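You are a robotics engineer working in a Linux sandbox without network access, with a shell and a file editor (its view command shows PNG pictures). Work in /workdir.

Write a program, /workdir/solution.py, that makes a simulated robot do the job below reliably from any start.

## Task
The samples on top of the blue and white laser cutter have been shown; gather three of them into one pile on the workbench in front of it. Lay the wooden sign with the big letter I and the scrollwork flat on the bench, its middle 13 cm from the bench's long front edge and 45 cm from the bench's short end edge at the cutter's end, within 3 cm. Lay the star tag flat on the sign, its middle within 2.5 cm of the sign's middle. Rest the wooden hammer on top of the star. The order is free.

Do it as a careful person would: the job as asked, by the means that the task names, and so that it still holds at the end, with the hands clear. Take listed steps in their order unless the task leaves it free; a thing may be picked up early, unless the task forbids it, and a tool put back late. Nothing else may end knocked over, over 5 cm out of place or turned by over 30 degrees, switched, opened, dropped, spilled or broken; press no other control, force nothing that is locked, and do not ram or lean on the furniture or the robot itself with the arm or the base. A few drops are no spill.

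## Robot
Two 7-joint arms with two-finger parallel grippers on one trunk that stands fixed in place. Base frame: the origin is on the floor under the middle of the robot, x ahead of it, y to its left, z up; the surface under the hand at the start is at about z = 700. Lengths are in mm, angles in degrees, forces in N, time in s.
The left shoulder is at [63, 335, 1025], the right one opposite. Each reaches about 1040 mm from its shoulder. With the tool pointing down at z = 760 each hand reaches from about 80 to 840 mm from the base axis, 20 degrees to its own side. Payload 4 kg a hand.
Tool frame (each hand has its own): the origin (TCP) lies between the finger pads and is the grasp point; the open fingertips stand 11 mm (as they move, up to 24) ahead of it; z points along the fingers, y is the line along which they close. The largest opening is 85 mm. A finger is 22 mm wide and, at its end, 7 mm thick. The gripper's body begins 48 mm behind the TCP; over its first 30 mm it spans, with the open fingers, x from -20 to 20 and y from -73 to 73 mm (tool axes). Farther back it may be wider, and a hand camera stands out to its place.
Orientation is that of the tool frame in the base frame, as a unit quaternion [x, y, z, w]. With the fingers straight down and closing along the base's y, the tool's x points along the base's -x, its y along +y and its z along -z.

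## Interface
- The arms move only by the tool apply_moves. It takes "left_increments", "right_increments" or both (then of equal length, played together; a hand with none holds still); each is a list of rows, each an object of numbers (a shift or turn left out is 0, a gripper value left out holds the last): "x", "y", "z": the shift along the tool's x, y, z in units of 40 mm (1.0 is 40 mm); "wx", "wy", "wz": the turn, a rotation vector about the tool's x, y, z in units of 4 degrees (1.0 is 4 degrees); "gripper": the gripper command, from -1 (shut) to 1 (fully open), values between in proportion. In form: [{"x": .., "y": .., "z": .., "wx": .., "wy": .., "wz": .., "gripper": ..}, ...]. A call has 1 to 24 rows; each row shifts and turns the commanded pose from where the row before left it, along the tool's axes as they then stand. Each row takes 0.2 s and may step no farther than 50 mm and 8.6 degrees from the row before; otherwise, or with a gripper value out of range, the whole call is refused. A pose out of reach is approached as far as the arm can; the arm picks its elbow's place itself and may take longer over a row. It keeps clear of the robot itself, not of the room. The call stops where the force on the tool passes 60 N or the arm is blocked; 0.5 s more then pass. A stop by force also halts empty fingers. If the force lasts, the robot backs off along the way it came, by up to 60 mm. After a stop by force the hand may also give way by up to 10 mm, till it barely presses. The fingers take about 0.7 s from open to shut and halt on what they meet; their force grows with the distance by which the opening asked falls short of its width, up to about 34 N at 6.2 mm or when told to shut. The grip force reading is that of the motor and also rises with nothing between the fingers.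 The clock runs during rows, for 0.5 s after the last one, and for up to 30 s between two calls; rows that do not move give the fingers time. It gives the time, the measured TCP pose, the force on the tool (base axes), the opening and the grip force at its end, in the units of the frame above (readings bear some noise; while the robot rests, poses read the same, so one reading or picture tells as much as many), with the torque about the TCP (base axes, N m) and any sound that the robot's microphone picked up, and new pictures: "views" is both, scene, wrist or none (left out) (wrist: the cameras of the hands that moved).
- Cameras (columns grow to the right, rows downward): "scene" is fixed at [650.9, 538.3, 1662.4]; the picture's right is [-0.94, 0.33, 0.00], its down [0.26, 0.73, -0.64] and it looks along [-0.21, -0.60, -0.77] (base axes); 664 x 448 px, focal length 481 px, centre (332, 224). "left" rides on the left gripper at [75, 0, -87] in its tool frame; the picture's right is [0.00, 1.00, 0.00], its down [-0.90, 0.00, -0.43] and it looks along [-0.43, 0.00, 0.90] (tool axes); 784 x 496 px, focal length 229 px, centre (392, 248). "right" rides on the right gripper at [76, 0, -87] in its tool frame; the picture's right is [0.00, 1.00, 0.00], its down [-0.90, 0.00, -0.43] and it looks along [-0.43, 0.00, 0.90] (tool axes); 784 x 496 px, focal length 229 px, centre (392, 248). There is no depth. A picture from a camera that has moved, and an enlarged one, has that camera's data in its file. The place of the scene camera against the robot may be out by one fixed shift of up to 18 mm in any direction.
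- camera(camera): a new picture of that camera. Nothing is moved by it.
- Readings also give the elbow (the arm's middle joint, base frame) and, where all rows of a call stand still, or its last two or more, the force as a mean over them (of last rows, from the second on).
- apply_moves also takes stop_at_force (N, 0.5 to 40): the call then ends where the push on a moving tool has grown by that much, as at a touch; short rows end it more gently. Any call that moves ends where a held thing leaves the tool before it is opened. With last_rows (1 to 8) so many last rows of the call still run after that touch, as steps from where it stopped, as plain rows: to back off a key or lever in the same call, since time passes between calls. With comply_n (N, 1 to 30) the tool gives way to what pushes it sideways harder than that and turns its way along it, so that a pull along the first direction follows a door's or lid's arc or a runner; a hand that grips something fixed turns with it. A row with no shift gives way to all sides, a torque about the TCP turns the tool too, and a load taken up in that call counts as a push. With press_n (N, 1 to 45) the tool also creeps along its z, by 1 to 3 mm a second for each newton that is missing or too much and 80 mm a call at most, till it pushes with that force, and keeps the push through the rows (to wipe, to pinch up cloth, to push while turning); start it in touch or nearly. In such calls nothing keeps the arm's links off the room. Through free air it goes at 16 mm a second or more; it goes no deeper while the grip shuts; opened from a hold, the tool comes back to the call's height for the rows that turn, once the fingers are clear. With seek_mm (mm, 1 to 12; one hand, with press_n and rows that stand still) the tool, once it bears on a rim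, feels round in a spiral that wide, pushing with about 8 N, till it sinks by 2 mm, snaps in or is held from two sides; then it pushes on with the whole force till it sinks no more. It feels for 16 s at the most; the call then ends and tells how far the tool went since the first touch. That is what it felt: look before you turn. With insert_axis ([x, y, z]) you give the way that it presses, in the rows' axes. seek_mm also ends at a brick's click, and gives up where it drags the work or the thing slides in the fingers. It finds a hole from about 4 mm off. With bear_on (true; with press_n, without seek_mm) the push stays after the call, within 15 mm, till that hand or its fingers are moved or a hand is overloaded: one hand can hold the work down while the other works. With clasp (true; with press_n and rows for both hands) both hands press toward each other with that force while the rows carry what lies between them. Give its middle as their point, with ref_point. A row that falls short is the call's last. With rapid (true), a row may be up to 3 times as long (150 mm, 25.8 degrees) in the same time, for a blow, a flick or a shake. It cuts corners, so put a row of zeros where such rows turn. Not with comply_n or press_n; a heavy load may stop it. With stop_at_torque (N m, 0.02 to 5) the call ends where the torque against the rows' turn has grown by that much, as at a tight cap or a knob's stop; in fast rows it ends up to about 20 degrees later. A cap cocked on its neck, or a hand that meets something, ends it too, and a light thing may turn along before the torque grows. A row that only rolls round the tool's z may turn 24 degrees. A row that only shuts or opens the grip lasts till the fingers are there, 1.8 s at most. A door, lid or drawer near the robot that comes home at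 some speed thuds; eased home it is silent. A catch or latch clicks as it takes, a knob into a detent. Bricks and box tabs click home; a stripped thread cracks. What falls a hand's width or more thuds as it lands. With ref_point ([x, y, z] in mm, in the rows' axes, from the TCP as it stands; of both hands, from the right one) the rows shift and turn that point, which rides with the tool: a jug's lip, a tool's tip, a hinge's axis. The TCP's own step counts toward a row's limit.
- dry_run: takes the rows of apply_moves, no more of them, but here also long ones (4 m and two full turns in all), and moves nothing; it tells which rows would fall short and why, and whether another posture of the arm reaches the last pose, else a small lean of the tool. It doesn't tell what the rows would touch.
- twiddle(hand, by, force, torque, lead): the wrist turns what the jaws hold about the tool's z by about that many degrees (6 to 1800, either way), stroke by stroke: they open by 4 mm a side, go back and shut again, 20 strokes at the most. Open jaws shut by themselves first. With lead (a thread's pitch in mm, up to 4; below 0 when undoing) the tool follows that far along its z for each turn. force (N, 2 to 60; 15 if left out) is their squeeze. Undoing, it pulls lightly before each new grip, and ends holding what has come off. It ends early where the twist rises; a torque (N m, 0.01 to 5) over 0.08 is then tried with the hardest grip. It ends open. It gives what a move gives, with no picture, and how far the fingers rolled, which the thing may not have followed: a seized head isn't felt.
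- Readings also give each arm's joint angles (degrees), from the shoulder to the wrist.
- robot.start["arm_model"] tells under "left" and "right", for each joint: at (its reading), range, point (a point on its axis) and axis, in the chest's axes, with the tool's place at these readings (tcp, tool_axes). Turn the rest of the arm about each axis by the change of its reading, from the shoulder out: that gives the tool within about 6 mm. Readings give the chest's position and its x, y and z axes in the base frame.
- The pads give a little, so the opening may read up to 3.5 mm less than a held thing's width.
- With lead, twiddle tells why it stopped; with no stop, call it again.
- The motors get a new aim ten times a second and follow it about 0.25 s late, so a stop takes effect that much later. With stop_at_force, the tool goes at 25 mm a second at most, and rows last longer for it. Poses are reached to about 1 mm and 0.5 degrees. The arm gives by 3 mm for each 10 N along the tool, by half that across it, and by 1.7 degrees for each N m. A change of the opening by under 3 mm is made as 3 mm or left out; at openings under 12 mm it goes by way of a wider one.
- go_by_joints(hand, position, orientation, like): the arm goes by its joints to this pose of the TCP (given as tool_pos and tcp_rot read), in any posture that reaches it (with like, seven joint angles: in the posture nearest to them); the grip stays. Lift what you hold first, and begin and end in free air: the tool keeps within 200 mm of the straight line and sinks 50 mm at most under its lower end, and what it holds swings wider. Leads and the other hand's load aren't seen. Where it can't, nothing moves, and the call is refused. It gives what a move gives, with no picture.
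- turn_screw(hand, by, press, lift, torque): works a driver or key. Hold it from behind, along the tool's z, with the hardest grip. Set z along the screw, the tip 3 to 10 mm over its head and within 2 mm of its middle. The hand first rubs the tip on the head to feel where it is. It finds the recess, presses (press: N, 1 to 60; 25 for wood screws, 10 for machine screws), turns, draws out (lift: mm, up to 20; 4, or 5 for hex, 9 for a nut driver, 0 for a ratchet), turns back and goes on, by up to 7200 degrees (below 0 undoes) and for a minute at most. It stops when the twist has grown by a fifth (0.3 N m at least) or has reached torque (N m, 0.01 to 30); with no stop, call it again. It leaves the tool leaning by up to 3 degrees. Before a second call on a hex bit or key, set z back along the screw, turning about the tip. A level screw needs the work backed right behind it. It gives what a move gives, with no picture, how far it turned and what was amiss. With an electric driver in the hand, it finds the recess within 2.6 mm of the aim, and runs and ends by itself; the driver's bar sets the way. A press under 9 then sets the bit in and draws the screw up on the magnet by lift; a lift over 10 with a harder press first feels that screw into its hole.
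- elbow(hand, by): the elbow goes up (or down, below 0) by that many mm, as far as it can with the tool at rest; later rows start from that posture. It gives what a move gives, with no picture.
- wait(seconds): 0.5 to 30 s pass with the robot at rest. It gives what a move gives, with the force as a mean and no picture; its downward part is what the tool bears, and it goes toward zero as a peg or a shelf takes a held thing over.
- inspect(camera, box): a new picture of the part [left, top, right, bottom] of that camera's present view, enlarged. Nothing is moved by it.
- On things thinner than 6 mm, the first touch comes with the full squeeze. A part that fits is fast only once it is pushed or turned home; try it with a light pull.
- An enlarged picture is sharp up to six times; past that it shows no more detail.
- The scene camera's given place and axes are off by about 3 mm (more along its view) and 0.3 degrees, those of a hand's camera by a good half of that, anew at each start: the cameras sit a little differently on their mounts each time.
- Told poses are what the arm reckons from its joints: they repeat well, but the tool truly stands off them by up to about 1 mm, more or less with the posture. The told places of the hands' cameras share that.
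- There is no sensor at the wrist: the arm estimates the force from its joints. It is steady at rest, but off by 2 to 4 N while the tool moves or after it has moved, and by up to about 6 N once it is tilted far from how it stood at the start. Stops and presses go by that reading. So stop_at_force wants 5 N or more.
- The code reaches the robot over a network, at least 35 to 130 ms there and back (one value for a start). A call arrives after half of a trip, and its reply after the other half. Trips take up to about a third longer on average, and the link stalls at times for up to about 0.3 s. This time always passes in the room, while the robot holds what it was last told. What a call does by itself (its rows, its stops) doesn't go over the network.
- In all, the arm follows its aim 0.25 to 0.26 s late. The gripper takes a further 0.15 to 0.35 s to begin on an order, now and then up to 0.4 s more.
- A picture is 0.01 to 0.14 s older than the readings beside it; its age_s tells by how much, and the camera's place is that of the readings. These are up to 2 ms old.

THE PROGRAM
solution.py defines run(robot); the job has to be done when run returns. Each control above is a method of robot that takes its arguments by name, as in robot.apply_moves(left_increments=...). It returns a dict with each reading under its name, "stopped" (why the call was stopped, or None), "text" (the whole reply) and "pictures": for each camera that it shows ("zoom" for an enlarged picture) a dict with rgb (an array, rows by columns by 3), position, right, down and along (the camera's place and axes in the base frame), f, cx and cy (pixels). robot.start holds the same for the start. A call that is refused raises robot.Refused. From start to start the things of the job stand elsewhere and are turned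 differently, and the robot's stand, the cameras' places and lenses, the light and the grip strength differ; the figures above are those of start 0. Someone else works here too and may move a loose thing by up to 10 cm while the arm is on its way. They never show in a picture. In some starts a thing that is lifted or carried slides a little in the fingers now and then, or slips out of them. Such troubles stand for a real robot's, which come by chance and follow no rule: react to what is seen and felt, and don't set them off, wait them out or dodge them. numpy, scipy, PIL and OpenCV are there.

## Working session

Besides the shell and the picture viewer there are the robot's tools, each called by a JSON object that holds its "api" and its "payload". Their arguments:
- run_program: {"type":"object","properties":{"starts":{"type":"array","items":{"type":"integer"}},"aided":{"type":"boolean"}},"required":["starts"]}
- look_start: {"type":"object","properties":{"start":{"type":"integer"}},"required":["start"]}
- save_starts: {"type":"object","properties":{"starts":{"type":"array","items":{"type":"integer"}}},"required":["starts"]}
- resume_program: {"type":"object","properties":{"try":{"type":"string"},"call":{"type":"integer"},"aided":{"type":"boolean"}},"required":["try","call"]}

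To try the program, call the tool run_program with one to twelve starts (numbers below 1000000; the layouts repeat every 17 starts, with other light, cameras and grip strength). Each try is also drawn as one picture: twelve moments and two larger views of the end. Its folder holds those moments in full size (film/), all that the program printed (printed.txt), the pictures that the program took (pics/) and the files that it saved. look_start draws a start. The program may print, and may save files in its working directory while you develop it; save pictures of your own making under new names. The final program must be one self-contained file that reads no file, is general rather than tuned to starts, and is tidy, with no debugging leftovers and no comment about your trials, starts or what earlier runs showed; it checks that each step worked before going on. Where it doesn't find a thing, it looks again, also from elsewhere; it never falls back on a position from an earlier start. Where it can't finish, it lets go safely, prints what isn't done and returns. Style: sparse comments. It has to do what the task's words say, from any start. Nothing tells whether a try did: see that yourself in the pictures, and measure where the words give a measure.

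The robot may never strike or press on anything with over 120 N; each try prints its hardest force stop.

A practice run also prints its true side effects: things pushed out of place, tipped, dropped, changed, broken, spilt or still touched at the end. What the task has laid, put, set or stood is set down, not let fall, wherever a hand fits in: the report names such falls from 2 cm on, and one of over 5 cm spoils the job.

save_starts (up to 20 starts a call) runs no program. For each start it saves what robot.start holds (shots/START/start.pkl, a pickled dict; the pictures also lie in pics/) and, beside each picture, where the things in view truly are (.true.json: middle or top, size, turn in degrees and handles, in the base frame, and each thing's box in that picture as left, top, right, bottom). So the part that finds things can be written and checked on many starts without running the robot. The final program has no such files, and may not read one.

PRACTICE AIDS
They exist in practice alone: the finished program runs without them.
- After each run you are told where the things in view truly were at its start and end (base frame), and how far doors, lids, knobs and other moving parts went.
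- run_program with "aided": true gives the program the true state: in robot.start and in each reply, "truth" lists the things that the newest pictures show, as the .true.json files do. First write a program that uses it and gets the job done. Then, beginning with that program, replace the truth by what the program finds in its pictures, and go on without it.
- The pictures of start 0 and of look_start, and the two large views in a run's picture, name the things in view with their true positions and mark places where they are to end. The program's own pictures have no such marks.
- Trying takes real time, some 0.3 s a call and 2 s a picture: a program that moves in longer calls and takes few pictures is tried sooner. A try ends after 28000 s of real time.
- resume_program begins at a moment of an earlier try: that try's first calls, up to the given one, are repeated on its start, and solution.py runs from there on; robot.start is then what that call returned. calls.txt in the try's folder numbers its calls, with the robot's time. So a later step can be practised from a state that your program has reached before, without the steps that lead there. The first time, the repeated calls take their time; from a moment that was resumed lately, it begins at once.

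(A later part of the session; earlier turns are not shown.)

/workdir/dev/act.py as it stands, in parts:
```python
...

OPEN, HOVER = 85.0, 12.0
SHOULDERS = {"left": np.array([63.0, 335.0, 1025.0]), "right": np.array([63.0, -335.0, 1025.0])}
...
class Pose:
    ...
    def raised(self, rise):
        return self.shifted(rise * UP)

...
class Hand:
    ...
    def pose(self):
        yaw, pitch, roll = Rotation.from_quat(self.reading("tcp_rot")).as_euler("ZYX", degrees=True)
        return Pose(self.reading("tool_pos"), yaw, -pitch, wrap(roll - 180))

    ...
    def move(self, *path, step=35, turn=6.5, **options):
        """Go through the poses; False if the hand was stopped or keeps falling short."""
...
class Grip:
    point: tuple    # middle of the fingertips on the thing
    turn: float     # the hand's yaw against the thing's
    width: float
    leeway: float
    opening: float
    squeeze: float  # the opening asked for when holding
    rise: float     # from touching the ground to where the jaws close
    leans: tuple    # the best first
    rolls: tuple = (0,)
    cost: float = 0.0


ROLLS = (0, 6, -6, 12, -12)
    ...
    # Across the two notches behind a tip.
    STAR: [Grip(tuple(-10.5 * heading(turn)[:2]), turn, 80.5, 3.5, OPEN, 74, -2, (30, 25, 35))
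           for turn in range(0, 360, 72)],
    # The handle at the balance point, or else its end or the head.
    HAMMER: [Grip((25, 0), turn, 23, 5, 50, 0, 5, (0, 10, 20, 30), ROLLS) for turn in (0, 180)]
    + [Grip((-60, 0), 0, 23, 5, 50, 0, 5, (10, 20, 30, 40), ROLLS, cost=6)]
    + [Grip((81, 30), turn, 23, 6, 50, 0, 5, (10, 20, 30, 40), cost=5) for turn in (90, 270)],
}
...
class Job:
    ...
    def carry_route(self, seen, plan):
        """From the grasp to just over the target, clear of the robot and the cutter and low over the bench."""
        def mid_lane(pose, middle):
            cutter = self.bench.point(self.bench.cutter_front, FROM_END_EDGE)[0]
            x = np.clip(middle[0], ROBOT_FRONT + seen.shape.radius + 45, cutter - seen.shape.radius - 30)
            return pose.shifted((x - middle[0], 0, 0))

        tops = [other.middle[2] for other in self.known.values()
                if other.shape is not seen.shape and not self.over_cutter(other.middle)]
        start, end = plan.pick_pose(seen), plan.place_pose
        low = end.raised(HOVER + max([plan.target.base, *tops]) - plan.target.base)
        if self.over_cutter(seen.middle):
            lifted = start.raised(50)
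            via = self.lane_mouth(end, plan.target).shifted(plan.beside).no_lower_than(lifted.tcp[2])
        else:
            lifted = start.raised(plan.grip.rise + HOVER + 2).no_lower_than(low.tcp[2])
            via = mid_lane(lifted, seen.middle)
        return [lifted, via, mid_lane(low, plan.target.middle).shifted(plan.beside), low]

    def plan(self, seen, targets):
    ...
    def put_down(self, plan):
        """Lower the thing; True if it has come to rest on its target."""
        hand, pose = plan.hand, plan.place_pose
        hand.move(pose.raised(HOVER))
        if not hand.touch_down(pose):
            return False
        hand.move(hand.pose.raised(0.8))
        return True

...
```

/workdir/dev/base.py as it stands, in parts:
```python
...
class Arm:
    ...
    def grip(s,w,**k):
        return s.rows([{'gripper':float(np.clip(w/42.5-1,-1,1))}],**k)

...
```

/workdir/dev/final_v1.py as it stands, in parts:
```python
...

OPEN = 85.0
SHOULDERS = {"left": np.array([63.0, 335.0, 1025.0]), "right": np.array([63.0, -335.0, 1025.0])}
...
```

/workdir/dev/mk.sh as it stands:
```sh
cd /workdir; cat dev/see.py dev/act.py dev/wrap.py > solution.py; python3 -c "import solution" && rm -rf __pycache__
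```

```bash
cd /workdir; cat dev/see.py
```

```text
"""Pile the monogram sign, the star tag and the wooden hammer on the bench before the laser cutter.

Lengths are in mm and angles in degrees, in the robot's base frame.
"""
from collections import Counter
from contextlib import suppress
from dataclasses import dataclass, replace
from functools import cached_property
from itertools import product

import cv2
import numpy as np
from scipy import fft
from scipy.spatial.transform import Rotation

FROM_FRONT_EDGE, FROM_END_EDGE = 130.0, 450.0
NOMINAL_BENCH_Z = 700.0
CUTTER_HEIGHT = 250.0
UP = np.array([0.0, 0.0, 1.0])


class Unfinished(Exception):
    """The job cannot be carried on."""


def heading(angle):
    return np.array([np.cos(np.radians(angle)), np.sin(np.radians(angle)), 0.0])


def azimuth(vector):
    return np.degrees(np.arctan2(vector[1], vector[0]))


def about_z(angle):
    return np.column_stack([heading(angle), heading(angle + 90), UP])


def wrap(angle, period=360):
    return (angle + period / 2) % period - period / 2


def apart(a, b):
    return float(np.hypot(a[0] - b[0], a[1] - b[1]))


def at_height(point, z):
    return np.array([point[0], point[1], z])


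# ---------------------------------------------------------------- shapes

class Shape:
    """The top face of a flat thing: points on its rim with their normals, and points inside it."""

    SCALE, HALF = 4, 125

    def __init__(self, name, thickness, polygons, strokes=(), period=360, two_faced=True):
        self.name, self.thickness, self.period = name, thickness, period
        self.faces = (1, -1) if two_faced else (1,)
        mask = np.zeros((2 * self.HALF * self.SCALE,) * 2, np.uint8)
        for polygon in polygons:
            cv2.fillPoly(mask, [self.cells(np.reshape(polygon, (-1, 2)))], 1)
        off_broad = cv2.distanceTransform(1 - mask, cv2.DIST_L2, 3) / self.SCALE
        for width, *line in strokes:
            cv2.polylines(mask, [self.cells(np.reshape(line, (-1, 2)))], False, 1,
                          round(width * self.SCALE) - 1)
        contours = cv2.findContours(mask, cv2.RETR_LIST, cv2.CHAIN_APPROX_NONE)[0]
        rim = np.vstack([c[::2 * self.SCALE, 0] for c in contours if len(c) > 10 * self.SCALE])
        slope_v, slope_u = np.gradient(cv2.GaussianBlur(mask.astype(np.float32), (0, 0), 2.5))
        normals = -np.dstack([slope_u, slope_v])[rim[:, 1], rim[:, 0]]
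        normals /= np.linalg.norm(normals, axis=1, keepdims=True) + 1e-9
        core = np.argwhere(cv2.distanceTransform(mask, cv2.DIST_L2, 3) > 4 * self.SCALE)[::97, ::-1]
        self.rim, self.core = (np.pad(p / self.SCALE - self.HALF, ((0, 0), (0, 1))) for p in (rim, core))
        self.normals = np.pad(normals, ((0, 0), (0, 1)))
        self.broad = off_broad[rim[:, 1], rim[:, 0]] < 0.5
        self.gap = cv2.distanceTransform(1 - mask, cv2.DIST_L2, 3) / self.SCALE
        self.radius = np.linalg.norm(self.rim, axis=1).max()

    def cells(self, points):
        return np.round((points + self.HALF) * self.SCALE).astype(np.int32)

    def gap_to(self, points):
        cells = np.clip(self.cells(points[..., :2]), 0, len(self.gap) - 1)
        return self.gap[cells[..., 1], cells[..., 0]]


def make_sign():
    """Origin in the sign's middle, the first axis toward the top of the I."""
    half_stem = [(6, 10.5), (57, 10.5), (63, 11), (68, 14), (71.5, 20.5), (73.3, 32.5), (77, 32.5)]
    top = [(u, 1 + v) for u, v in half_stem] + [(u, 1 - v) for u, v in half_stem[::-1]]
    foot = [(min(-u, -30), v) for u, v in top]
    bars = [[(u - 1.7, -100.5), (u + 1.7, -100.5), (u + 1.7, 100.5), (u - 1.7, 100.5)] for u in (4.1, -29.8)]
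    letters = [
        (3.2, 2, 83.5, -28, 83.5), (2.4, -28, 74, 2, 71), (3, 2, 71, -27, 59), (2.3, -27, 59, 2, 46.5),
        (3.2, 2, 46.5, -28, 44.5), (2.3, -28, 35, 2, 23.5), (3.2, 2, 23.5, -28, 12), (2, -16, 30, -16, 16.5),
        (2.8, 1, -10, -2, -3, -8, 1, -13, 2, -18, 1, -24, -3, -27, -10), (2.6, -14, -23.3, -26, -23.3),
        (3.2, 2, -33.5, -28, -33.5), (2.2, 2, -42.8, -28, -42.8), (3.2, 2, -43, -27, -66),
        (2.2, 2, -66.3, -28, -66.3), (3.2, 2, -75.3, -28, -75.3), (2.2, -11.7, -76, -11.7, -88)]
    scrolls = [
        (1.7, 7, -31, 14, -24, 23.5, -21, 34.5, -21.5, 43.5, -27, 47.5, -35, 49.5, -44, 47.5, -55,
         41, -65, 31.5, -72, 21.5, -74, 12.5, -71),
        (2.3, 46, -33.5, 26.5, -48, 17.5, -57, 12, -69, 6, -80.5),
        (2.2, 26, -48, 25.5, -40, 21.5, -34, 15.5, -32.5, 10.5, -35, 9.5, -40),
        (2.8, 35, -62.5, 28.5, -60, 21.5, -60, 15.5, -63),
        (1.4, 13.5, -69, 23.5, -66.5, 31.5, -69, 35, -76, 32.5, -82.5, 26.5, -85.5, 21, -83.5),
        (1.4, 7, -86.5, 12.5, -83.5, 18.5, -84.5, 21, -89.5),
        (1.8, 39, 11.5, 41.5, 18.5, 42.5, 25, 39.5, 34, 32.5, 41, 22.5, 45, 13.5, 44, 6, 38),
        (2.6, 21.5, 11.5, 24.5, 23.5, 33.5, 40, 39, 53, 40.5, 64, 38.5, 73, 32.5, 79.5, 24.5, 83,
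         14.5, 82, 8, 75),
        (1.5, 23.5, 24, 20.5, 30, 13.5, 33, 7.5, 30),
        (2.3, 21.5, 77.5, 13.5, 73, 11.5, 65, 15.5, 58.5), (6, 17, 58, 24, 57.5),
        (8.2, 14.3, -41.8, 14.3, -41.8), (8.4, 14.6, -91.6, 14.6, -91.6), (4.8, 24.5, -78, 24.5, -78),
        (7.6, 11.4, 24.7, 11.4, 24.7), (7.6, 27.2, 68.5, 27.2, 68.5), (6.4, 12.9, 92.6, 12.9, 92.6)]
    mirrored = [(width, *(np.reshape(line, (-1, 2)) * (-1, 1) - (25.5, 0)).ravel())
                for width, *line in scrolls]
    return Shape("sign", 3, [top, foot, *bars], letters + scrolls + mirrored)


SIGN = make_sign()
STAR = Shape("star", 3, [[heading(36 * k)[:2] * (41.8 if k % 2 else 81.0) for k in range(10)]],
             period=72, two_faced=False)
HAMMER = Shape("hammer", 16, [
    [(66, -11.5), (-85, -11.5), (-91.5, -9), (-95, -3), (-95, 3), (-91.5, 9), (-85, 11.5), (66, 11.5)],
    [(71, 40.5), (78, 42.3), (86, 43), (93, 41.5), (93, 22), (95.7, 9), (96, 1), (93.3, -9), (87.3, -26),
     (80.7, -49.5), (74.5, -50.5), (70.5, -29), (67.5, -15), (65, -6), (65, 6), (67, 19)]])
PILE = (SIGN, STAR, HAMMER)


@dataclass
class Sighting:
    """Where a thing's top face is; its axes are left-handed if it lies upside down."""
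    shape: Shape
    middle: np.ndarray
    axes: np.ndarray
    quality: float = 0.0
    shown: float = 0.0
    view: "View" = None
    colour: np.ndarray = None

    @property
    def yaw(self):
        return azimuth(self.axes[:, 0])

    @property
    def base(self):
        return self.middle[2] - self.shape.thickness

    def place_of(self, local):
        return self.middle + np.asarray(local) @ self.axes.T

    def gap_to(self, points):
        return self.shape.gap_to((points - self.middle) @ self.axes)


# ---------------------------------------------------------------- pictures

# Half of the open gripper's outline in its own camera's picture, in pixels from the centre.
GRIPPER_OUTLINE = np.array([(0, 144), (58, 144), (86, 160), (96, 137), (88, 102), (68, 72), (68, 22),
                            (108, 22), (146, 72), (156, 90), (228, 100), (400, 242), (400, 260), (0, 260)])


class View:
    """A hand camera's picture, taken with open jaws."""

    def __init__(self, picture, mount_error=(0, 0, 0)):
        self.rgb = np.asarray(picture["rgb"], np.float32)
        self.axes = np.column_stack([picture[key] for key in ("right", "down", "along")])
        self.eye = np.asarray(picture["position"], float) + self.axes @ mount_error
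        self.f, self.centre = picture["f"], np.array([picture["cx"], picture["cy"]]) - 0.5
        self.clear = np.ones(self.rgb.shape[:2], np.float32)
        for side in (1, -1):
            outline = GRIPPER_OUTLINE * (side, 1) * self.f / 229 + self.centre
            cv2.fillPoly(self.clear, [outline.astype(np.int32)], 0)

    def project(self, points):
        local = (points - self.eye) @ self.axes
        return self.centre + self.f * local[..., :2] / np.maximum(local[..., 2:], 1)

    def sample(self, image, points):
        pixels = self.project(points).astype(np.float32)
        values = cv2.remap(image, pixels.reshape(len(pixels), -1, 2), None, cv2.INTER_LINEAR)
        return values.reshape(points.shape[:-1] + image.shape[2:])

    def colours(self, points):
        return self.sample(self.rgb, points)

    def shows(self, points):
        return self.sample(self.clear, points) > 0.99


def plane_grid(low, high, z, step):
    x, y = np.meshgrid(np.arange(low[0], high[0], step), np.arange(low[1], high[1], step), indexing="ij")
    return np.dstack([x, y, np.full(x.shape, float(z))])


def wooden(colours):
    return (colours[..., 0] > 0.9 * colours[..., 1]) & (colours[..., 2] < 0.85 * colours[..., 0])


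def edge_field(view, grid, step):
    """Directions of the edges near wood on a plane, as complex numbers of twice the angle and of size up to one."""
    colours = view.colours(grid)
    along_x, along_y = np.gradient(cv2.GaussianBlur(np.log(colours + 40), (0, 0), 0.7), step, axis=(0, 1))
    slope = along_x + 1j * along_y
    square, power = (slope ** 2).sum(2), (np.abs(slope) ** 2).sum(2)
    shown = cv2.erode(view.shows(grid).astype(np.uint8), np.ones((5, 5), np.uint8))
    near_wood = cv2.dilate((wooden(colours) & (colours[..., 0] > 40)).astype(np.uint8), np.ones((7, 7), np.uint8))
    field = square / (power + 0.06 ** 2) * shown * near_wood
    return cv2.GaussianBlur(field.real, (0, 0), 1.5 / step) + 1j * cv2.GaussianBlur(field.imag, (0, 0), 1.5 / step)


def rough_matches(view, shape, centre, z, reach, count=4):
    """The likeliest poses of a shape on the plane z, within reach of centre."""
    step = 2.0
    span = np.broadcast_to(reach, 2) + shape.radius
    grid = plane_grid(centre[:2] - span, centre[:2] + span, z, step)
    size = [fft.next_fast_len(n) for n in grid.shape[:2]]
    spectrum = fft.fft2(edge_field(view, grid, step).astype(np.complex64), size)
    border = int(shape.radius / step)
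    inner = np.s_[border:grid.shape[0] - border, border:grid.shape[1] - border]
    peaks = []
    for face in shape.faces:
        for yaw in range(0, shape.period, 3):
            axes = about_z(yaw) * (1, face, 1)
            cells = np.round(shape.rim @ axes.T / step).astype(int)
            kernel = np.zeros(size, np.complex64)
            np.add.at(kernel, (cells[:, 0], cells[:, 1]), (shape.normals @ axes.T @ (1, 1j, 0)) ** 2)
            score = fft.ifft2(spectrum * fft.fft2(kernel).conj()).real[inner] / len(cells)
            best = np.unravel_index(score.argmax(), score.shape)
            peaks.append(Sighting(shape, grid[inner][best], axes, float(score[best])))
    distinct = []
    for peak in sorted(peaks, key=lambda p: -p.quality):
        if len(distinct) < count and all(
                np.abs(peak.place_of((50, 50, 0)) - other.place_of((50, 50, 0))).max() > 12 for other in distinct):
            distinct.append(peak)
    return distinct


def fit_rim(view, rim, normals, tangents, colour, slack, ranges):
    """Move a rim onto the edges where its colour ends.

    slack is how far it may be off: three shifts, three turns about its middle and an even swelling.
    Gives these seven and which points of the rim then lie on an edge.
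    """
    pivot, slack = rim.mean(0), np.asarray(slack, float)

    def moved(x, offsets=0.0):
        points = rim + normals * (x[6] + offsets)
        return pivot + x[:3] + (points - pivot) @ Rotation.from_rotvec(x[3:6], degrees=True).as_matrix().T

    pixel = np.median((rim - view.eye) @ view.axes[:, 2]) / view.f
    across = (view.project(rim + tangents) - view.project(rim))[:, ::-1] * (1, -1)
    across *= pixel / np.linalg.norm(across, axis=1, keepdims=True)
    x = np.zeros(7)
    for reach in ranges:
        offsets = np.linspace(-reach, reach, 25)
        inside, outside = (
            np.linalg.norm(view.colours(moved(x, (offsets + side)[:, None, None])) - colour, axis=2)
            for side in (-0.8 * pixel, 0.8 * pixel))
        rise = outside - inside - 0.2 * inside
        best = (rise * (1 - 0.3 * (offsets[:, None] / reach) ** 2)).argmax(0)
        on_edge = (rise.max(0) > 0.05 * np.linalg.norm(colour)) & (best > 0) & (best < len(offsets) - 1)
        edge = view.project(moved(x, offsets[best, None]))

        def misses(x):
            return ((view.project(moved(x)) - edge) * across).sum(1)

        for _ in range(3):
            miss = misses(x)
            jacobian = np.column_stack([(misses(x + 0.01 * d) - miss) / 0.01 for d in np.diag(slack)])
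            weight = on_edge / (1 + (3 * miss / reach) ** 2) ** 2 * 60 / len(rim)
            weighted = jacobian.T * weight
            x = x - slack * np.linalg.solve(weighted @ jacobian + np.eye(7), weighted @ miss + x / slack)
    return x, on_edge & (np.abs(misses(x)) < 0.35 + 0.4 * pixel)


def refine(view, guess, covers=()):
    """Fit a rough pose to the picture, leaving out what the fingers and the covering things hide."""
    shape = guess.shape

    def uncovered(points):
        free = np.ones(len(points), bool)
        for cover in covers:
            free &= cover.gap_to(points) > 3 + 0.6 * cover.shape.thickness
        return free

    rim, core = guess.place_of(shape.rim), guess.place_of(shape.core)
    free = uncovered(rim)
    shown, core = free & view.shows(rim), core[view.shows(core)]
    if shown.mean() < 0.15 or len(core) < 5:
        return replace(guess, quality=0.0)
    rim, normals, pivot = rim[shown], shape.normals[shown] @ guess.axes.T, rim[shown].mean(0)
    colour = np.median(view.colours(core), axis=0)
    x, on_edge = fit_rim(view, rim, normals, np.cross(UP, normals), colour,
                         (10, 10, 1.5, 1, 1, 5, 1), (4, 3, 2, 2, 2))
    turn = Rotation.from_rotvec(x[3:6], degrees=True).as_matrix()
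    middle, core = (pivot + x[:3] + (points - pivot) @ turn.T for points in (guess.middle, core))
    solid = np.mean(like(view.colours(core), colour) | ~uncovered(core))
    match = on_edge.mean()
    if np.linalg.det(guess.axes) < 0 and shape.broad[shown].sum() > 60:
        # On the back the thin strokes are scorched dark, so only the broad parts stand out.
        match = max(match, 0.8 * on_edge[shape.broad[shown]].mean())
    return Sighting(shape, middle, turn @ guess.axes, match * solid ** 3 * wooden(colour),
                    shown.sum() / free.sum(), view, colour)


def like(colours, colour):
    """Which colours are this one, in light or in shade."""
    light = colours @ colour / (colour @ colour + 1)
    tint = np.linalg.norm(colours - light[..., None] * colour, axis=-1)
    return (light > 0.4) & (tint < 0.13 * np.linalg.norm(colours, axis=-1))


def detect(view, shape, centre, level, reach, covers=()):
    """The best fit of a thing that lies on the given level near centre."""
    guesses = rough_matches(view, shape, np.asarray(centre), level + shape.thickness, reach)
    return max((refine(view, guess, covers) for guess in guesses), key=lambda seen: seen.quality * seen.shown)


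def mount_error(picture, tcp, axes):
    """How far a hand camera sits off its given place, in its own axes, judged by the open fingertips."""
    view = View(picture)
    tip = [(x, 42.6, 11.0, 0, 0, 1, 1, 0, 0) for x in np.linspace(-7, 7, 15)]
    flank = [(-11.0, 42.6, z, -1, 0, 0, 0, 0, 1) for z in np.linspace(-18, 6, 20)]
    model = np.array(tip + flank).reshape(-1, 3, 3)
    model = np.vstack([model, model * (1, -1, 1)]) @ axes.T
    pads = np.array([(x, y, z) for x in (-3, 0, 3) for y in (-42.6, 42.6) for z in (-10, -5, 0)])
    colour = np.median(view.colours(tcp + pads @ axes.T), axis=0)
    fits = [fit_rim(view, tcp + model[:, 0] + view.axes[:, 0] * shift, model[:, 1], model[:, 2], colour,
                    (5, 5, 5, 0.01, 0.01, 0.01, 0.01), (8, 6, 4, 3, 2)) + (shift,) for shift in (0, -3, 3)]
    x, on_edge, shift = max(fits, key=lambda fit: fit[1].mean())
    return -(x[:3] @ view.axes + (shift, 0, 0)), on_edge.mean()


def surface_height(first, second, low, high, heights):
    """The height at which two views of the same flat region agree best."""
    def agreement(z):
        grid = plane_grid(low, high, z, 2.0)
        shown = first.shows(grid) & second.shows(grid)
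        detail = []
        for view in (first, second):
            warmth = view.colours(grid) @ np.float32([1, 0, -1])
            detail.append((cv2.GaussianBlur(warmth, (0, 0), 1) - cv2.GaussianBlur(warmth, (0, 0), 5))[shown])
        return np.corrcoef(*detail)[0, 1]

    coarse = max(heights, key=agreement)
    return max(np.arange(coarse - 5, coarse + 5.1), key=agreement)


def fit_line(a, b):
    """Slope, offset and share of inliers of b against a."""
    pairs = np.random.default_rng(0).integers(len(a), size=(200, 2))
    pairs = pairs[np.abs(a[pairs[:, 0]] - a[pairs[:, 1]]) > 30]
    inliers = max((np.abs(np.polyval(np.polyfit(a[pair], b[pair], 1), a) - b) < 3 for pair in pairs),
                  key=np.sum, default=np.zeros(len(a), bool))
    return (*np.polyfit(a[inliers], b[inliers], 1), inliers.mean()) if inliers.any() else (0, 0, 0)


@dataclass
class Bench:
    corner: np.ndarray
    inward: np.ndarray
    along: np.ndarray
    cutter_front: float = 0.0
    bare_depth: float = 0.0

    def point(self, depth, length):
        return self.corner + depth * self.inward + length * self.along

    def coordinates(self, points):
        return (points - self.corner) @ self.inward, (points - self.corner) @ self.along


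def measure_bench(view, z):
    """The bench's front corner at the cutter's end and the cutter's place, or None if not clearly seen."""
    step = 2.0
    grid = plane_grid(view.eye[:2] - (300, 800), view.eye[:2] + (450, 800), z, step)
    colours, shown = cv2.GaussianBlur(view.colours(grid), (0, 0), 0.8), view.shows(grid)
    red, green, blue = np.moveaxis(colours + 5, 2, 0)
    warmth = (red - blue) / (red + blue)
    painted = shown & (warmth < -0.45) & (blue > 1.2 * green) & (blue > 50)
    painted = cv2.morphologyEx(painted.astype(np.uint8), cv2.MORPH_OPEN, np.ones((7, 7), np.uint8))
    warm = shown & (warmth > 0.3) & (red > 45)
    if painted.sum() < 2000 or warm.sum() < 2000:
        return None

    def largest(mask):
        _, labels, stats, _ = cv2.connectedComponentsWithStats(mask.astype(np.uint8), connectivity=4)
        return labels == 1 + stats[1:, cv2.CC_STAT_AREA].argmax()

    face = grid[largest(painted)]
    before = shown & (grid[..., 0] < face[:, 0].min() - 60)
    tone = np.percentile(warmth[before & warm], 60) if (before & warm).any() else 1
    wood = before & (warmth > 0.7 * tone) & (red > 45)
    wood = cv2.morphologyEx(wood.astype(np.uint8), cv2.MORPH_OPEN, np.ones((3, 3), np.uint8))
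    if wood.sum() < 2000:
        return None
    wood = largest(wood)
    columns = np.flatnonzero(wood.sum(0) > 20)
    rows = np.flatnonzero(wood.sum(1) > 100)[5:]
    if len(columns) < 100 or len(rows) < 30:
        return None
    slope, offset, share = fit_line(grid[0, columns, 1], grid[wood[:, columns].argmax(0), columns, 0] - step / 2)
    corners = []
    for side in (1, -1):
        ends = (wood.shape[1] - 1 - wood[rows, ::-1].argmax(1)) if side > 0 else wood[rows].argmax(1)
        last = grid[rows, ends] + (0, side * step / 2, 0)
        beyond = last + (0, side * 25, 0)
        end_slope, end_offset, end_share = fit_line(last[:, 0], last[:, 1])
        within = view.shows(beyond).mean() > 0.7 and np.abs(beyond[:, 1] - view.eye[1]).max() < 800
        if within and min(share, end_share) > 0.6 and abs(slope + end_slope) < 0.06:
            y = (end_offset + end_slope * offset) / (1 - slope * end_slope)
            corners.append((np.array([slope * y + offset, y, z]), side))
    if not corners:
        return None
    corner, side = min(corners, key=lambda c: apart(c[0], face.mean(0)))
    yaw = -np.degrees(np.arctan(slope))
    bench = Bench(corner, heading(yaw), heading(yaw - 90 * side))
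    depth, length = bench.coordinates(grid[wood])
    near_goal = depth[np.abs(length - FROM_END_EDGE) < 200]
    return replace(bench, cutter_front=np.percentile(bench.coordinates(face)[0], 0.5) - 25,
                   bare_depth=np.percentile(near_goal, 99.5) if len(near_goal) else 0.0)
```

```bash
cd /workdir; cp dev/act.py dev/act_before_hover.py; python3 - <<'E'
s=open('dev/act.py').read()
s=s.replace("OPEN, HOVER = 85.0, 12.0","OPEN = 85.0")
s=s.replace("""    rolls: tuple = (0,)
    cost: float = 0.0
""","""    rolls: tuple = (0,)
    cost: float = 0.0
    hover: float = 12.0  # how high it is carried over its support, allowing for its sag
""")
s=s.replace("OPEN, 74, -2, (30, 25, 35))","OPEN, 74, -2, (30, 25, 35), hover=15)")
s=s.replace("(0, 10, 20, 30), ROLLS) for turn in (0, 180)]","(0, 10, 20, 30), ROLLS, hover=17) for turn in (0, 180)]")
s=s.replace("ROLLS, cost=6)]","ROLLS, cost=6, hover=34)]")
s=s.replace("(10, 20, 30, 40), cost=5) for","(10, 20, 30, 40), cost=5, hover=25) for")
s=s.replace("low = end.raised(HOVER + max(","low = end.raised(plan.grip.hover + max(")
s=s.replace("start.raised(plan.grip.rise + HOVER + 2)","start.raised(plan.grip.rise + plan.grip.hover + 2)")
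s=s.replace("hand.move(pose.raised(HOVER))","hand.move(pose.raised(plan.grip.hover))")
open('dev/act.py','w').write(s)
E
grep -n "HOVER\|hover" dev/act.py; sh dev/mk.sh
```

```text
178:    hover: float = 12.0  # how high it is carried over its support, allowing for its sag
188:    STAR: [Grip(tuple(-10.5 * heading(turn)[:2]), turn, 80.5, 3.5, OPEN, 74, -2, (30, 25, 35), hover=15)
191:    HAMMER: [Grip((25, 0), turn, 23, 5, 50, 0, 5, (0, 10, 20, 30), ROLLS, hover=17) for turn in (0, 180)]
192:    + [Grip((-60, 0), 0, 23, 5, 50, 0, 5, (10, 20, 30, 40), ROLLS, cost=6, hover=34)]
193:    + [Grip((81, 30), turn, 23, 6, 50, 0, 5, (10, 20, 30, 40), cost=5, hover=25) for turn in (90, 270)],
527:        low = end.raised(plan.grip.hover + max([plan.target.base, *tops]) - plan.target.base)
532:            lifted = start.raised(plan.grip.rise + plan.grip.hover + 2).no_lower_than(low.tcp[2])
584:        hand.move(pose.raised(plan.grip.hover))
```

{"api": "run_program", "payload": {"starts": [56,39,48], "aided": true}}

```text
start 56: the program ran to its end; ended at 160 s after 91 calls; force stops 0; side effects: none; picture: runs/022_start56/film.png
truly, at the start (base frame, mm): monogram sign middle [719.0, 49.0, 951.0], turned -90.0 degrees; bench front top [360.0, -620.0, 700.0], turned -90.0 degrees; star tag middle [651.0, -224.0, 951.0], turned -90.0 degrees; wooden hammer middle [740.0, 255.0, 959.0], turned -103.0 degrees; laser power switch middle [640.0, -323.0, 952.0], turned to 11.0 degrees (shut -11.0, open 11.0); beam ready key middle [677.0, -289.0, 954.0], slid to -0.0 (shut 0.0, open 3.0); laser lid middle [722.0, 103.0, 945.0], turned to -0.0 degrees (shut 0.0, open 100.0)
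truly, at the end (base frame, mm): monogram sign middle [360.0, 89.0, 701.0], turned -50.0 degrees; bench front top [360.0, -620.0, 700.0], turned -90.0 degrees; star tag middle [367.0, 87.0, 704.0], turned -120.0 degrees; wooden hammer middle [351.0, 106.0, 715.0], turned -71.0 degrees; laser power switch middle [640.0, -323.0, 952.0], turned to 11.0 degrees (shut -11.0, open 11.0); test pulse key middle [677.0, -337.0, 954.0], slid to -0.0 (shut 0.0, open 3.0); tube current knob middle [715.0, -339.0, 959.0], turned to 81.0 degrees (shut 0.0, open 270.0); beam ready key middle [677.0, -289.0, 954.0], slid to -0.0 (shut 0.0, open 3.0); design dial middle [550.0, -760.0, 749.0], turned to 50.0 degrees (shut 0.0, open 100.0); white string middle [539.0, 397.0, 701.0]; console lead middle [517.0, -385.0, 703.0]; heart tag middle [787.0, -242.0, 960.0], turned -90.0 degrees; start key middle [548.0, -817.0, 740.0], slid to -0.0 (shut 0.0, open 3.0); heart tag middle [789.0, -236.0, 957.0], turned -87.0 degrees
truly, parts that move: laser power switch turns from -11 (shut) to 11 (open) degrees: 11 at the start, 11 to 11 on the way, 11 at the end; beam ready key slides from 0 (shut) to 3 (open) mm: -0 at the start, -0 to -0 on the way, -0 at the end; laser lid turns from 0 (shut) to 100 (open) degrees: -0 at the start, -0 to -0 on the way, -0 at the end; test pulse key slides from 0 (shut) to 3 (open) mm: -0 at the start, -0 to -0 on the way, -0 at the end; tube current knob turns from 0 (shut) to 270 (open) degrees: 81 at the start, 81 to 81 on the way, 81 at the end; design dial turns from 0 (shut) to 100 (open) degrees: 50 at the start, 50 to 50 on the way, 50 at the end; start key slides from 0 (shut) to 3 (open) mm: -0 at the start, -0 to -0 on the way, -0 at the end
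The pile is complete.

start 39: the program ran to its end; ended at 154 s after 90 calls; force stops 0; side effects: none; picture: runs/022_start39/film.png
truly, at the start (base frame, mm): monogram sign middle [719.0, 49.0, 951.0], turned -90.0 degrees; bench front top [360.0, -620.0, 700.0], turned -90.0 degrees; star tag middle [651.0, -224.0, 951.0], turned -90.0 degrees; wooden hammer middle [740.0, 255.0, 959.0], turned -103.0 degrees; laser lid middle [722.0, 103.0, 945.0], turned to -0.0 degrees (shut 0.0, open 100.0); laser power switch middle [640.0, -323.0, 952.0], turned to 11.0 degrees (shut -11.0, open 11.0); spare lead middle [536.0, 150.0, 703.0]; beam ready key middle [677.0, -289.0, 954.0], slid to -0.0 (shut 0.0, open 3.0); board scrap middle [533.0, 134.0, 701.0], turned -90.0 degrees; pumpkin tag middle [740.0, -125.0, 951.0], turned -90.0 degrees
truly, at the end (base frame, mm): monogram sign middle [363.0, 93.0, 701.0], turned -52.0 degrees; bench front top [360.0, -620.0, 700.0], turned -90.0 degrees; star tag middle [368.0, 88.0, 704.0], turned -121.0 degrees; wooden hammer middle [348.0, 84.0, 715.0], turned 1.0 degrees; laser power switch middle [640.0, -323.0, 952.0], turned to 11.0 degrees (shut -11.0, open 11.0); test pulse key middle [677.0, -337.0, 954.0], slid to -0.0 (shut 0.0, open 3.0); tube current knob middle [715.0, -339.0, 959.0], turned to 81.0 degrees (shut 0.0, open 270.0); beam ready key middle [677.0, -289.0, 954.0], slid to -0.0 (shut 0.0, open 3.0); design dial middle [550.0, -760.0, 749.0], turned to 50.0 degrees (shut 0.0, open 100.0); console lead middle [517.0, -385.0, 703.0]; heart tag middle [787.0, -242.0, 960.0], turned -90.0 degrees; heart tag middle [789.0, -236.0, 957.0], turned -87.0 degrees; start key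 middle [548.0, -817.0, 740.0], slid to -0.0 (shut 0.0, open 3.0)
truly, parts that move: laser lid turns from 0 (shut) to 100 (open) degrees: -0 at the start, -0 to -0 on the way, -0 at the end; laser power switch turns from -11 (shut) to 11 (open) degrees: 11 at the start, 11 to 11 on the way, 11 at the end; beam ready key slides from 0 (shut) to 3 (open) mm: -0 at the start, -0 to -0 on the way, -0 at the end; test pulse key slides from 0 (shut) to 3 (open) mm: -0 at the start, -0 to -0 on the way, -0 at the end; tube current knob turns from 0 (shut) to 270 (open) degrees: 81 at the start, 81 to 81 on the way, 81 at the end; design dial turns from 0 (shut) to 100 (open) degrees: 50 at the start, 50 to 50 on the way, 50 at the end; start key slides from 0 (shut) to 3 (open) mm: -0 at the start, -0 to -0 on the way, -0 at the end
The pile is complete.

start 48: the program ran to its end; ended at 275 s after 171 calls; force stops 0; side effects: none; picture: runs/022_start48/film.png
truly, at the start (base frame, mm): monogram sign middle [769.0, -1.0, 951.0], turned -90.0 degrees; bench front top [410.0, -670.0, 700.0], turned -90.0 degrees; star tag middle [701.0, -274.0, 951.0], turned -90.0 degrees; wooden hammer middle [740.0, 185.0, 959.0], turned -159.0 degrees; laser power switch middle [690.0, -373.0, 952.0], turned to 11.0 degrees (shut -11.0, open 11.0); beam ready key middle [726.0, -339.0, 954.0], slid to -0.0 (shut 0.0, open 3.0); pumpkin tag middle [790.0, -175.0, 951.0], turned -90.0 degrees; spider cutout middle [798.0, -159.0, 957.0], turned -36.0 degrees; test pulse key middle [727.0, -387.0, 954.0], slid to -0.0 (shut 0.0, open 3.0); spider cutout middle [797.0, -163.0, 954.0], turned -38.0 degrees; tube current knob middle [764.0, -389.0, 959.0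], turned to 81.0 degrees (shut 0.0, open 270.0)
truly, at the end (base frame, mm): monogram sign middle [410.0, 42.0, 701.0], turned -98.0 degrees; bench front top [410.0, -670.0, 700.0], turned -90.0 degrees; star tag middle [408.0, 50.0, 704.0], turned 12.0 degrees; wooden hammer middle [409.0, 26.0, 715.0], turned 60.0 degrees; laser power switch middle [690.0, -373.0, 952.0], turned to 11.0 degrees (shut -11.0, open 11.0); test pulse key middle [727.0, -387.0, 954.0], slid to -0.0 (shut 0.0, open 3.0); tube current knob middle [764.0, -389.0, 959.0], turned to 81.0 degrees (shut 0.0, open 270.0); beam ready key middle [726.0, -339.0, 954.0], slid to -0.0 (shut 0.0, open 3.0); console lead middle [567.0, -435.0, 703.0]; design dial middle [600.0, -810.0, 749.0], turned to 50.0 degrees (shut 0.0, open 100.0); heart tag middle [837.0, -292.0, 960.0], turned -90.0 degrees; heart tag middle [839.0, -286.0, 957.0], turned -87.0 degrees; heart tag middle [840.0, -286.0, 951.0], turned -87.0 degrees
truly, parts that move: laser power switch turns from -11 (shut) to 11 (open) degrees: 11 at the start, 11 to 11 on the way, 11 at the end; beam ready key slides from 0 (shut) to 3 (open) mm: -0 at the start, -0 to -0 on the way, -0 at the end; test pulse key slides from 0 (shut) to 3 (open) mm: -0 at the start, -0 to -0 on the way, -0 at the end; tube current knob turns from 0 (shut) to 270 (open) degrees: 81 at the start, 81 to 81 on the way, 81 at the end; design dial turns from 0 (shut) to 100 (open) degrees: 50 at the start, 50 to 50 on the way, 50 at the end; laser lid turns from 0 (shut) to 100 (open) degrees: -0 at the start, -0 to -0 on the way, -0 at the end
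The pile is complete.
```

```bash
cd /workdir; cat dev/see.py dev/act.py > solution.py; python3 -c "import solution" && rm -rf __pycache__; cp solution.py dev/final_v2.py; python3 -m pyflakes solution.py 2>/dev/null; awk 'length>120' solution.py | wc -l; md5sum solution.py
```

```text
0
723fc2c8dde589d09b030c058ad7b00d  solution.py
```

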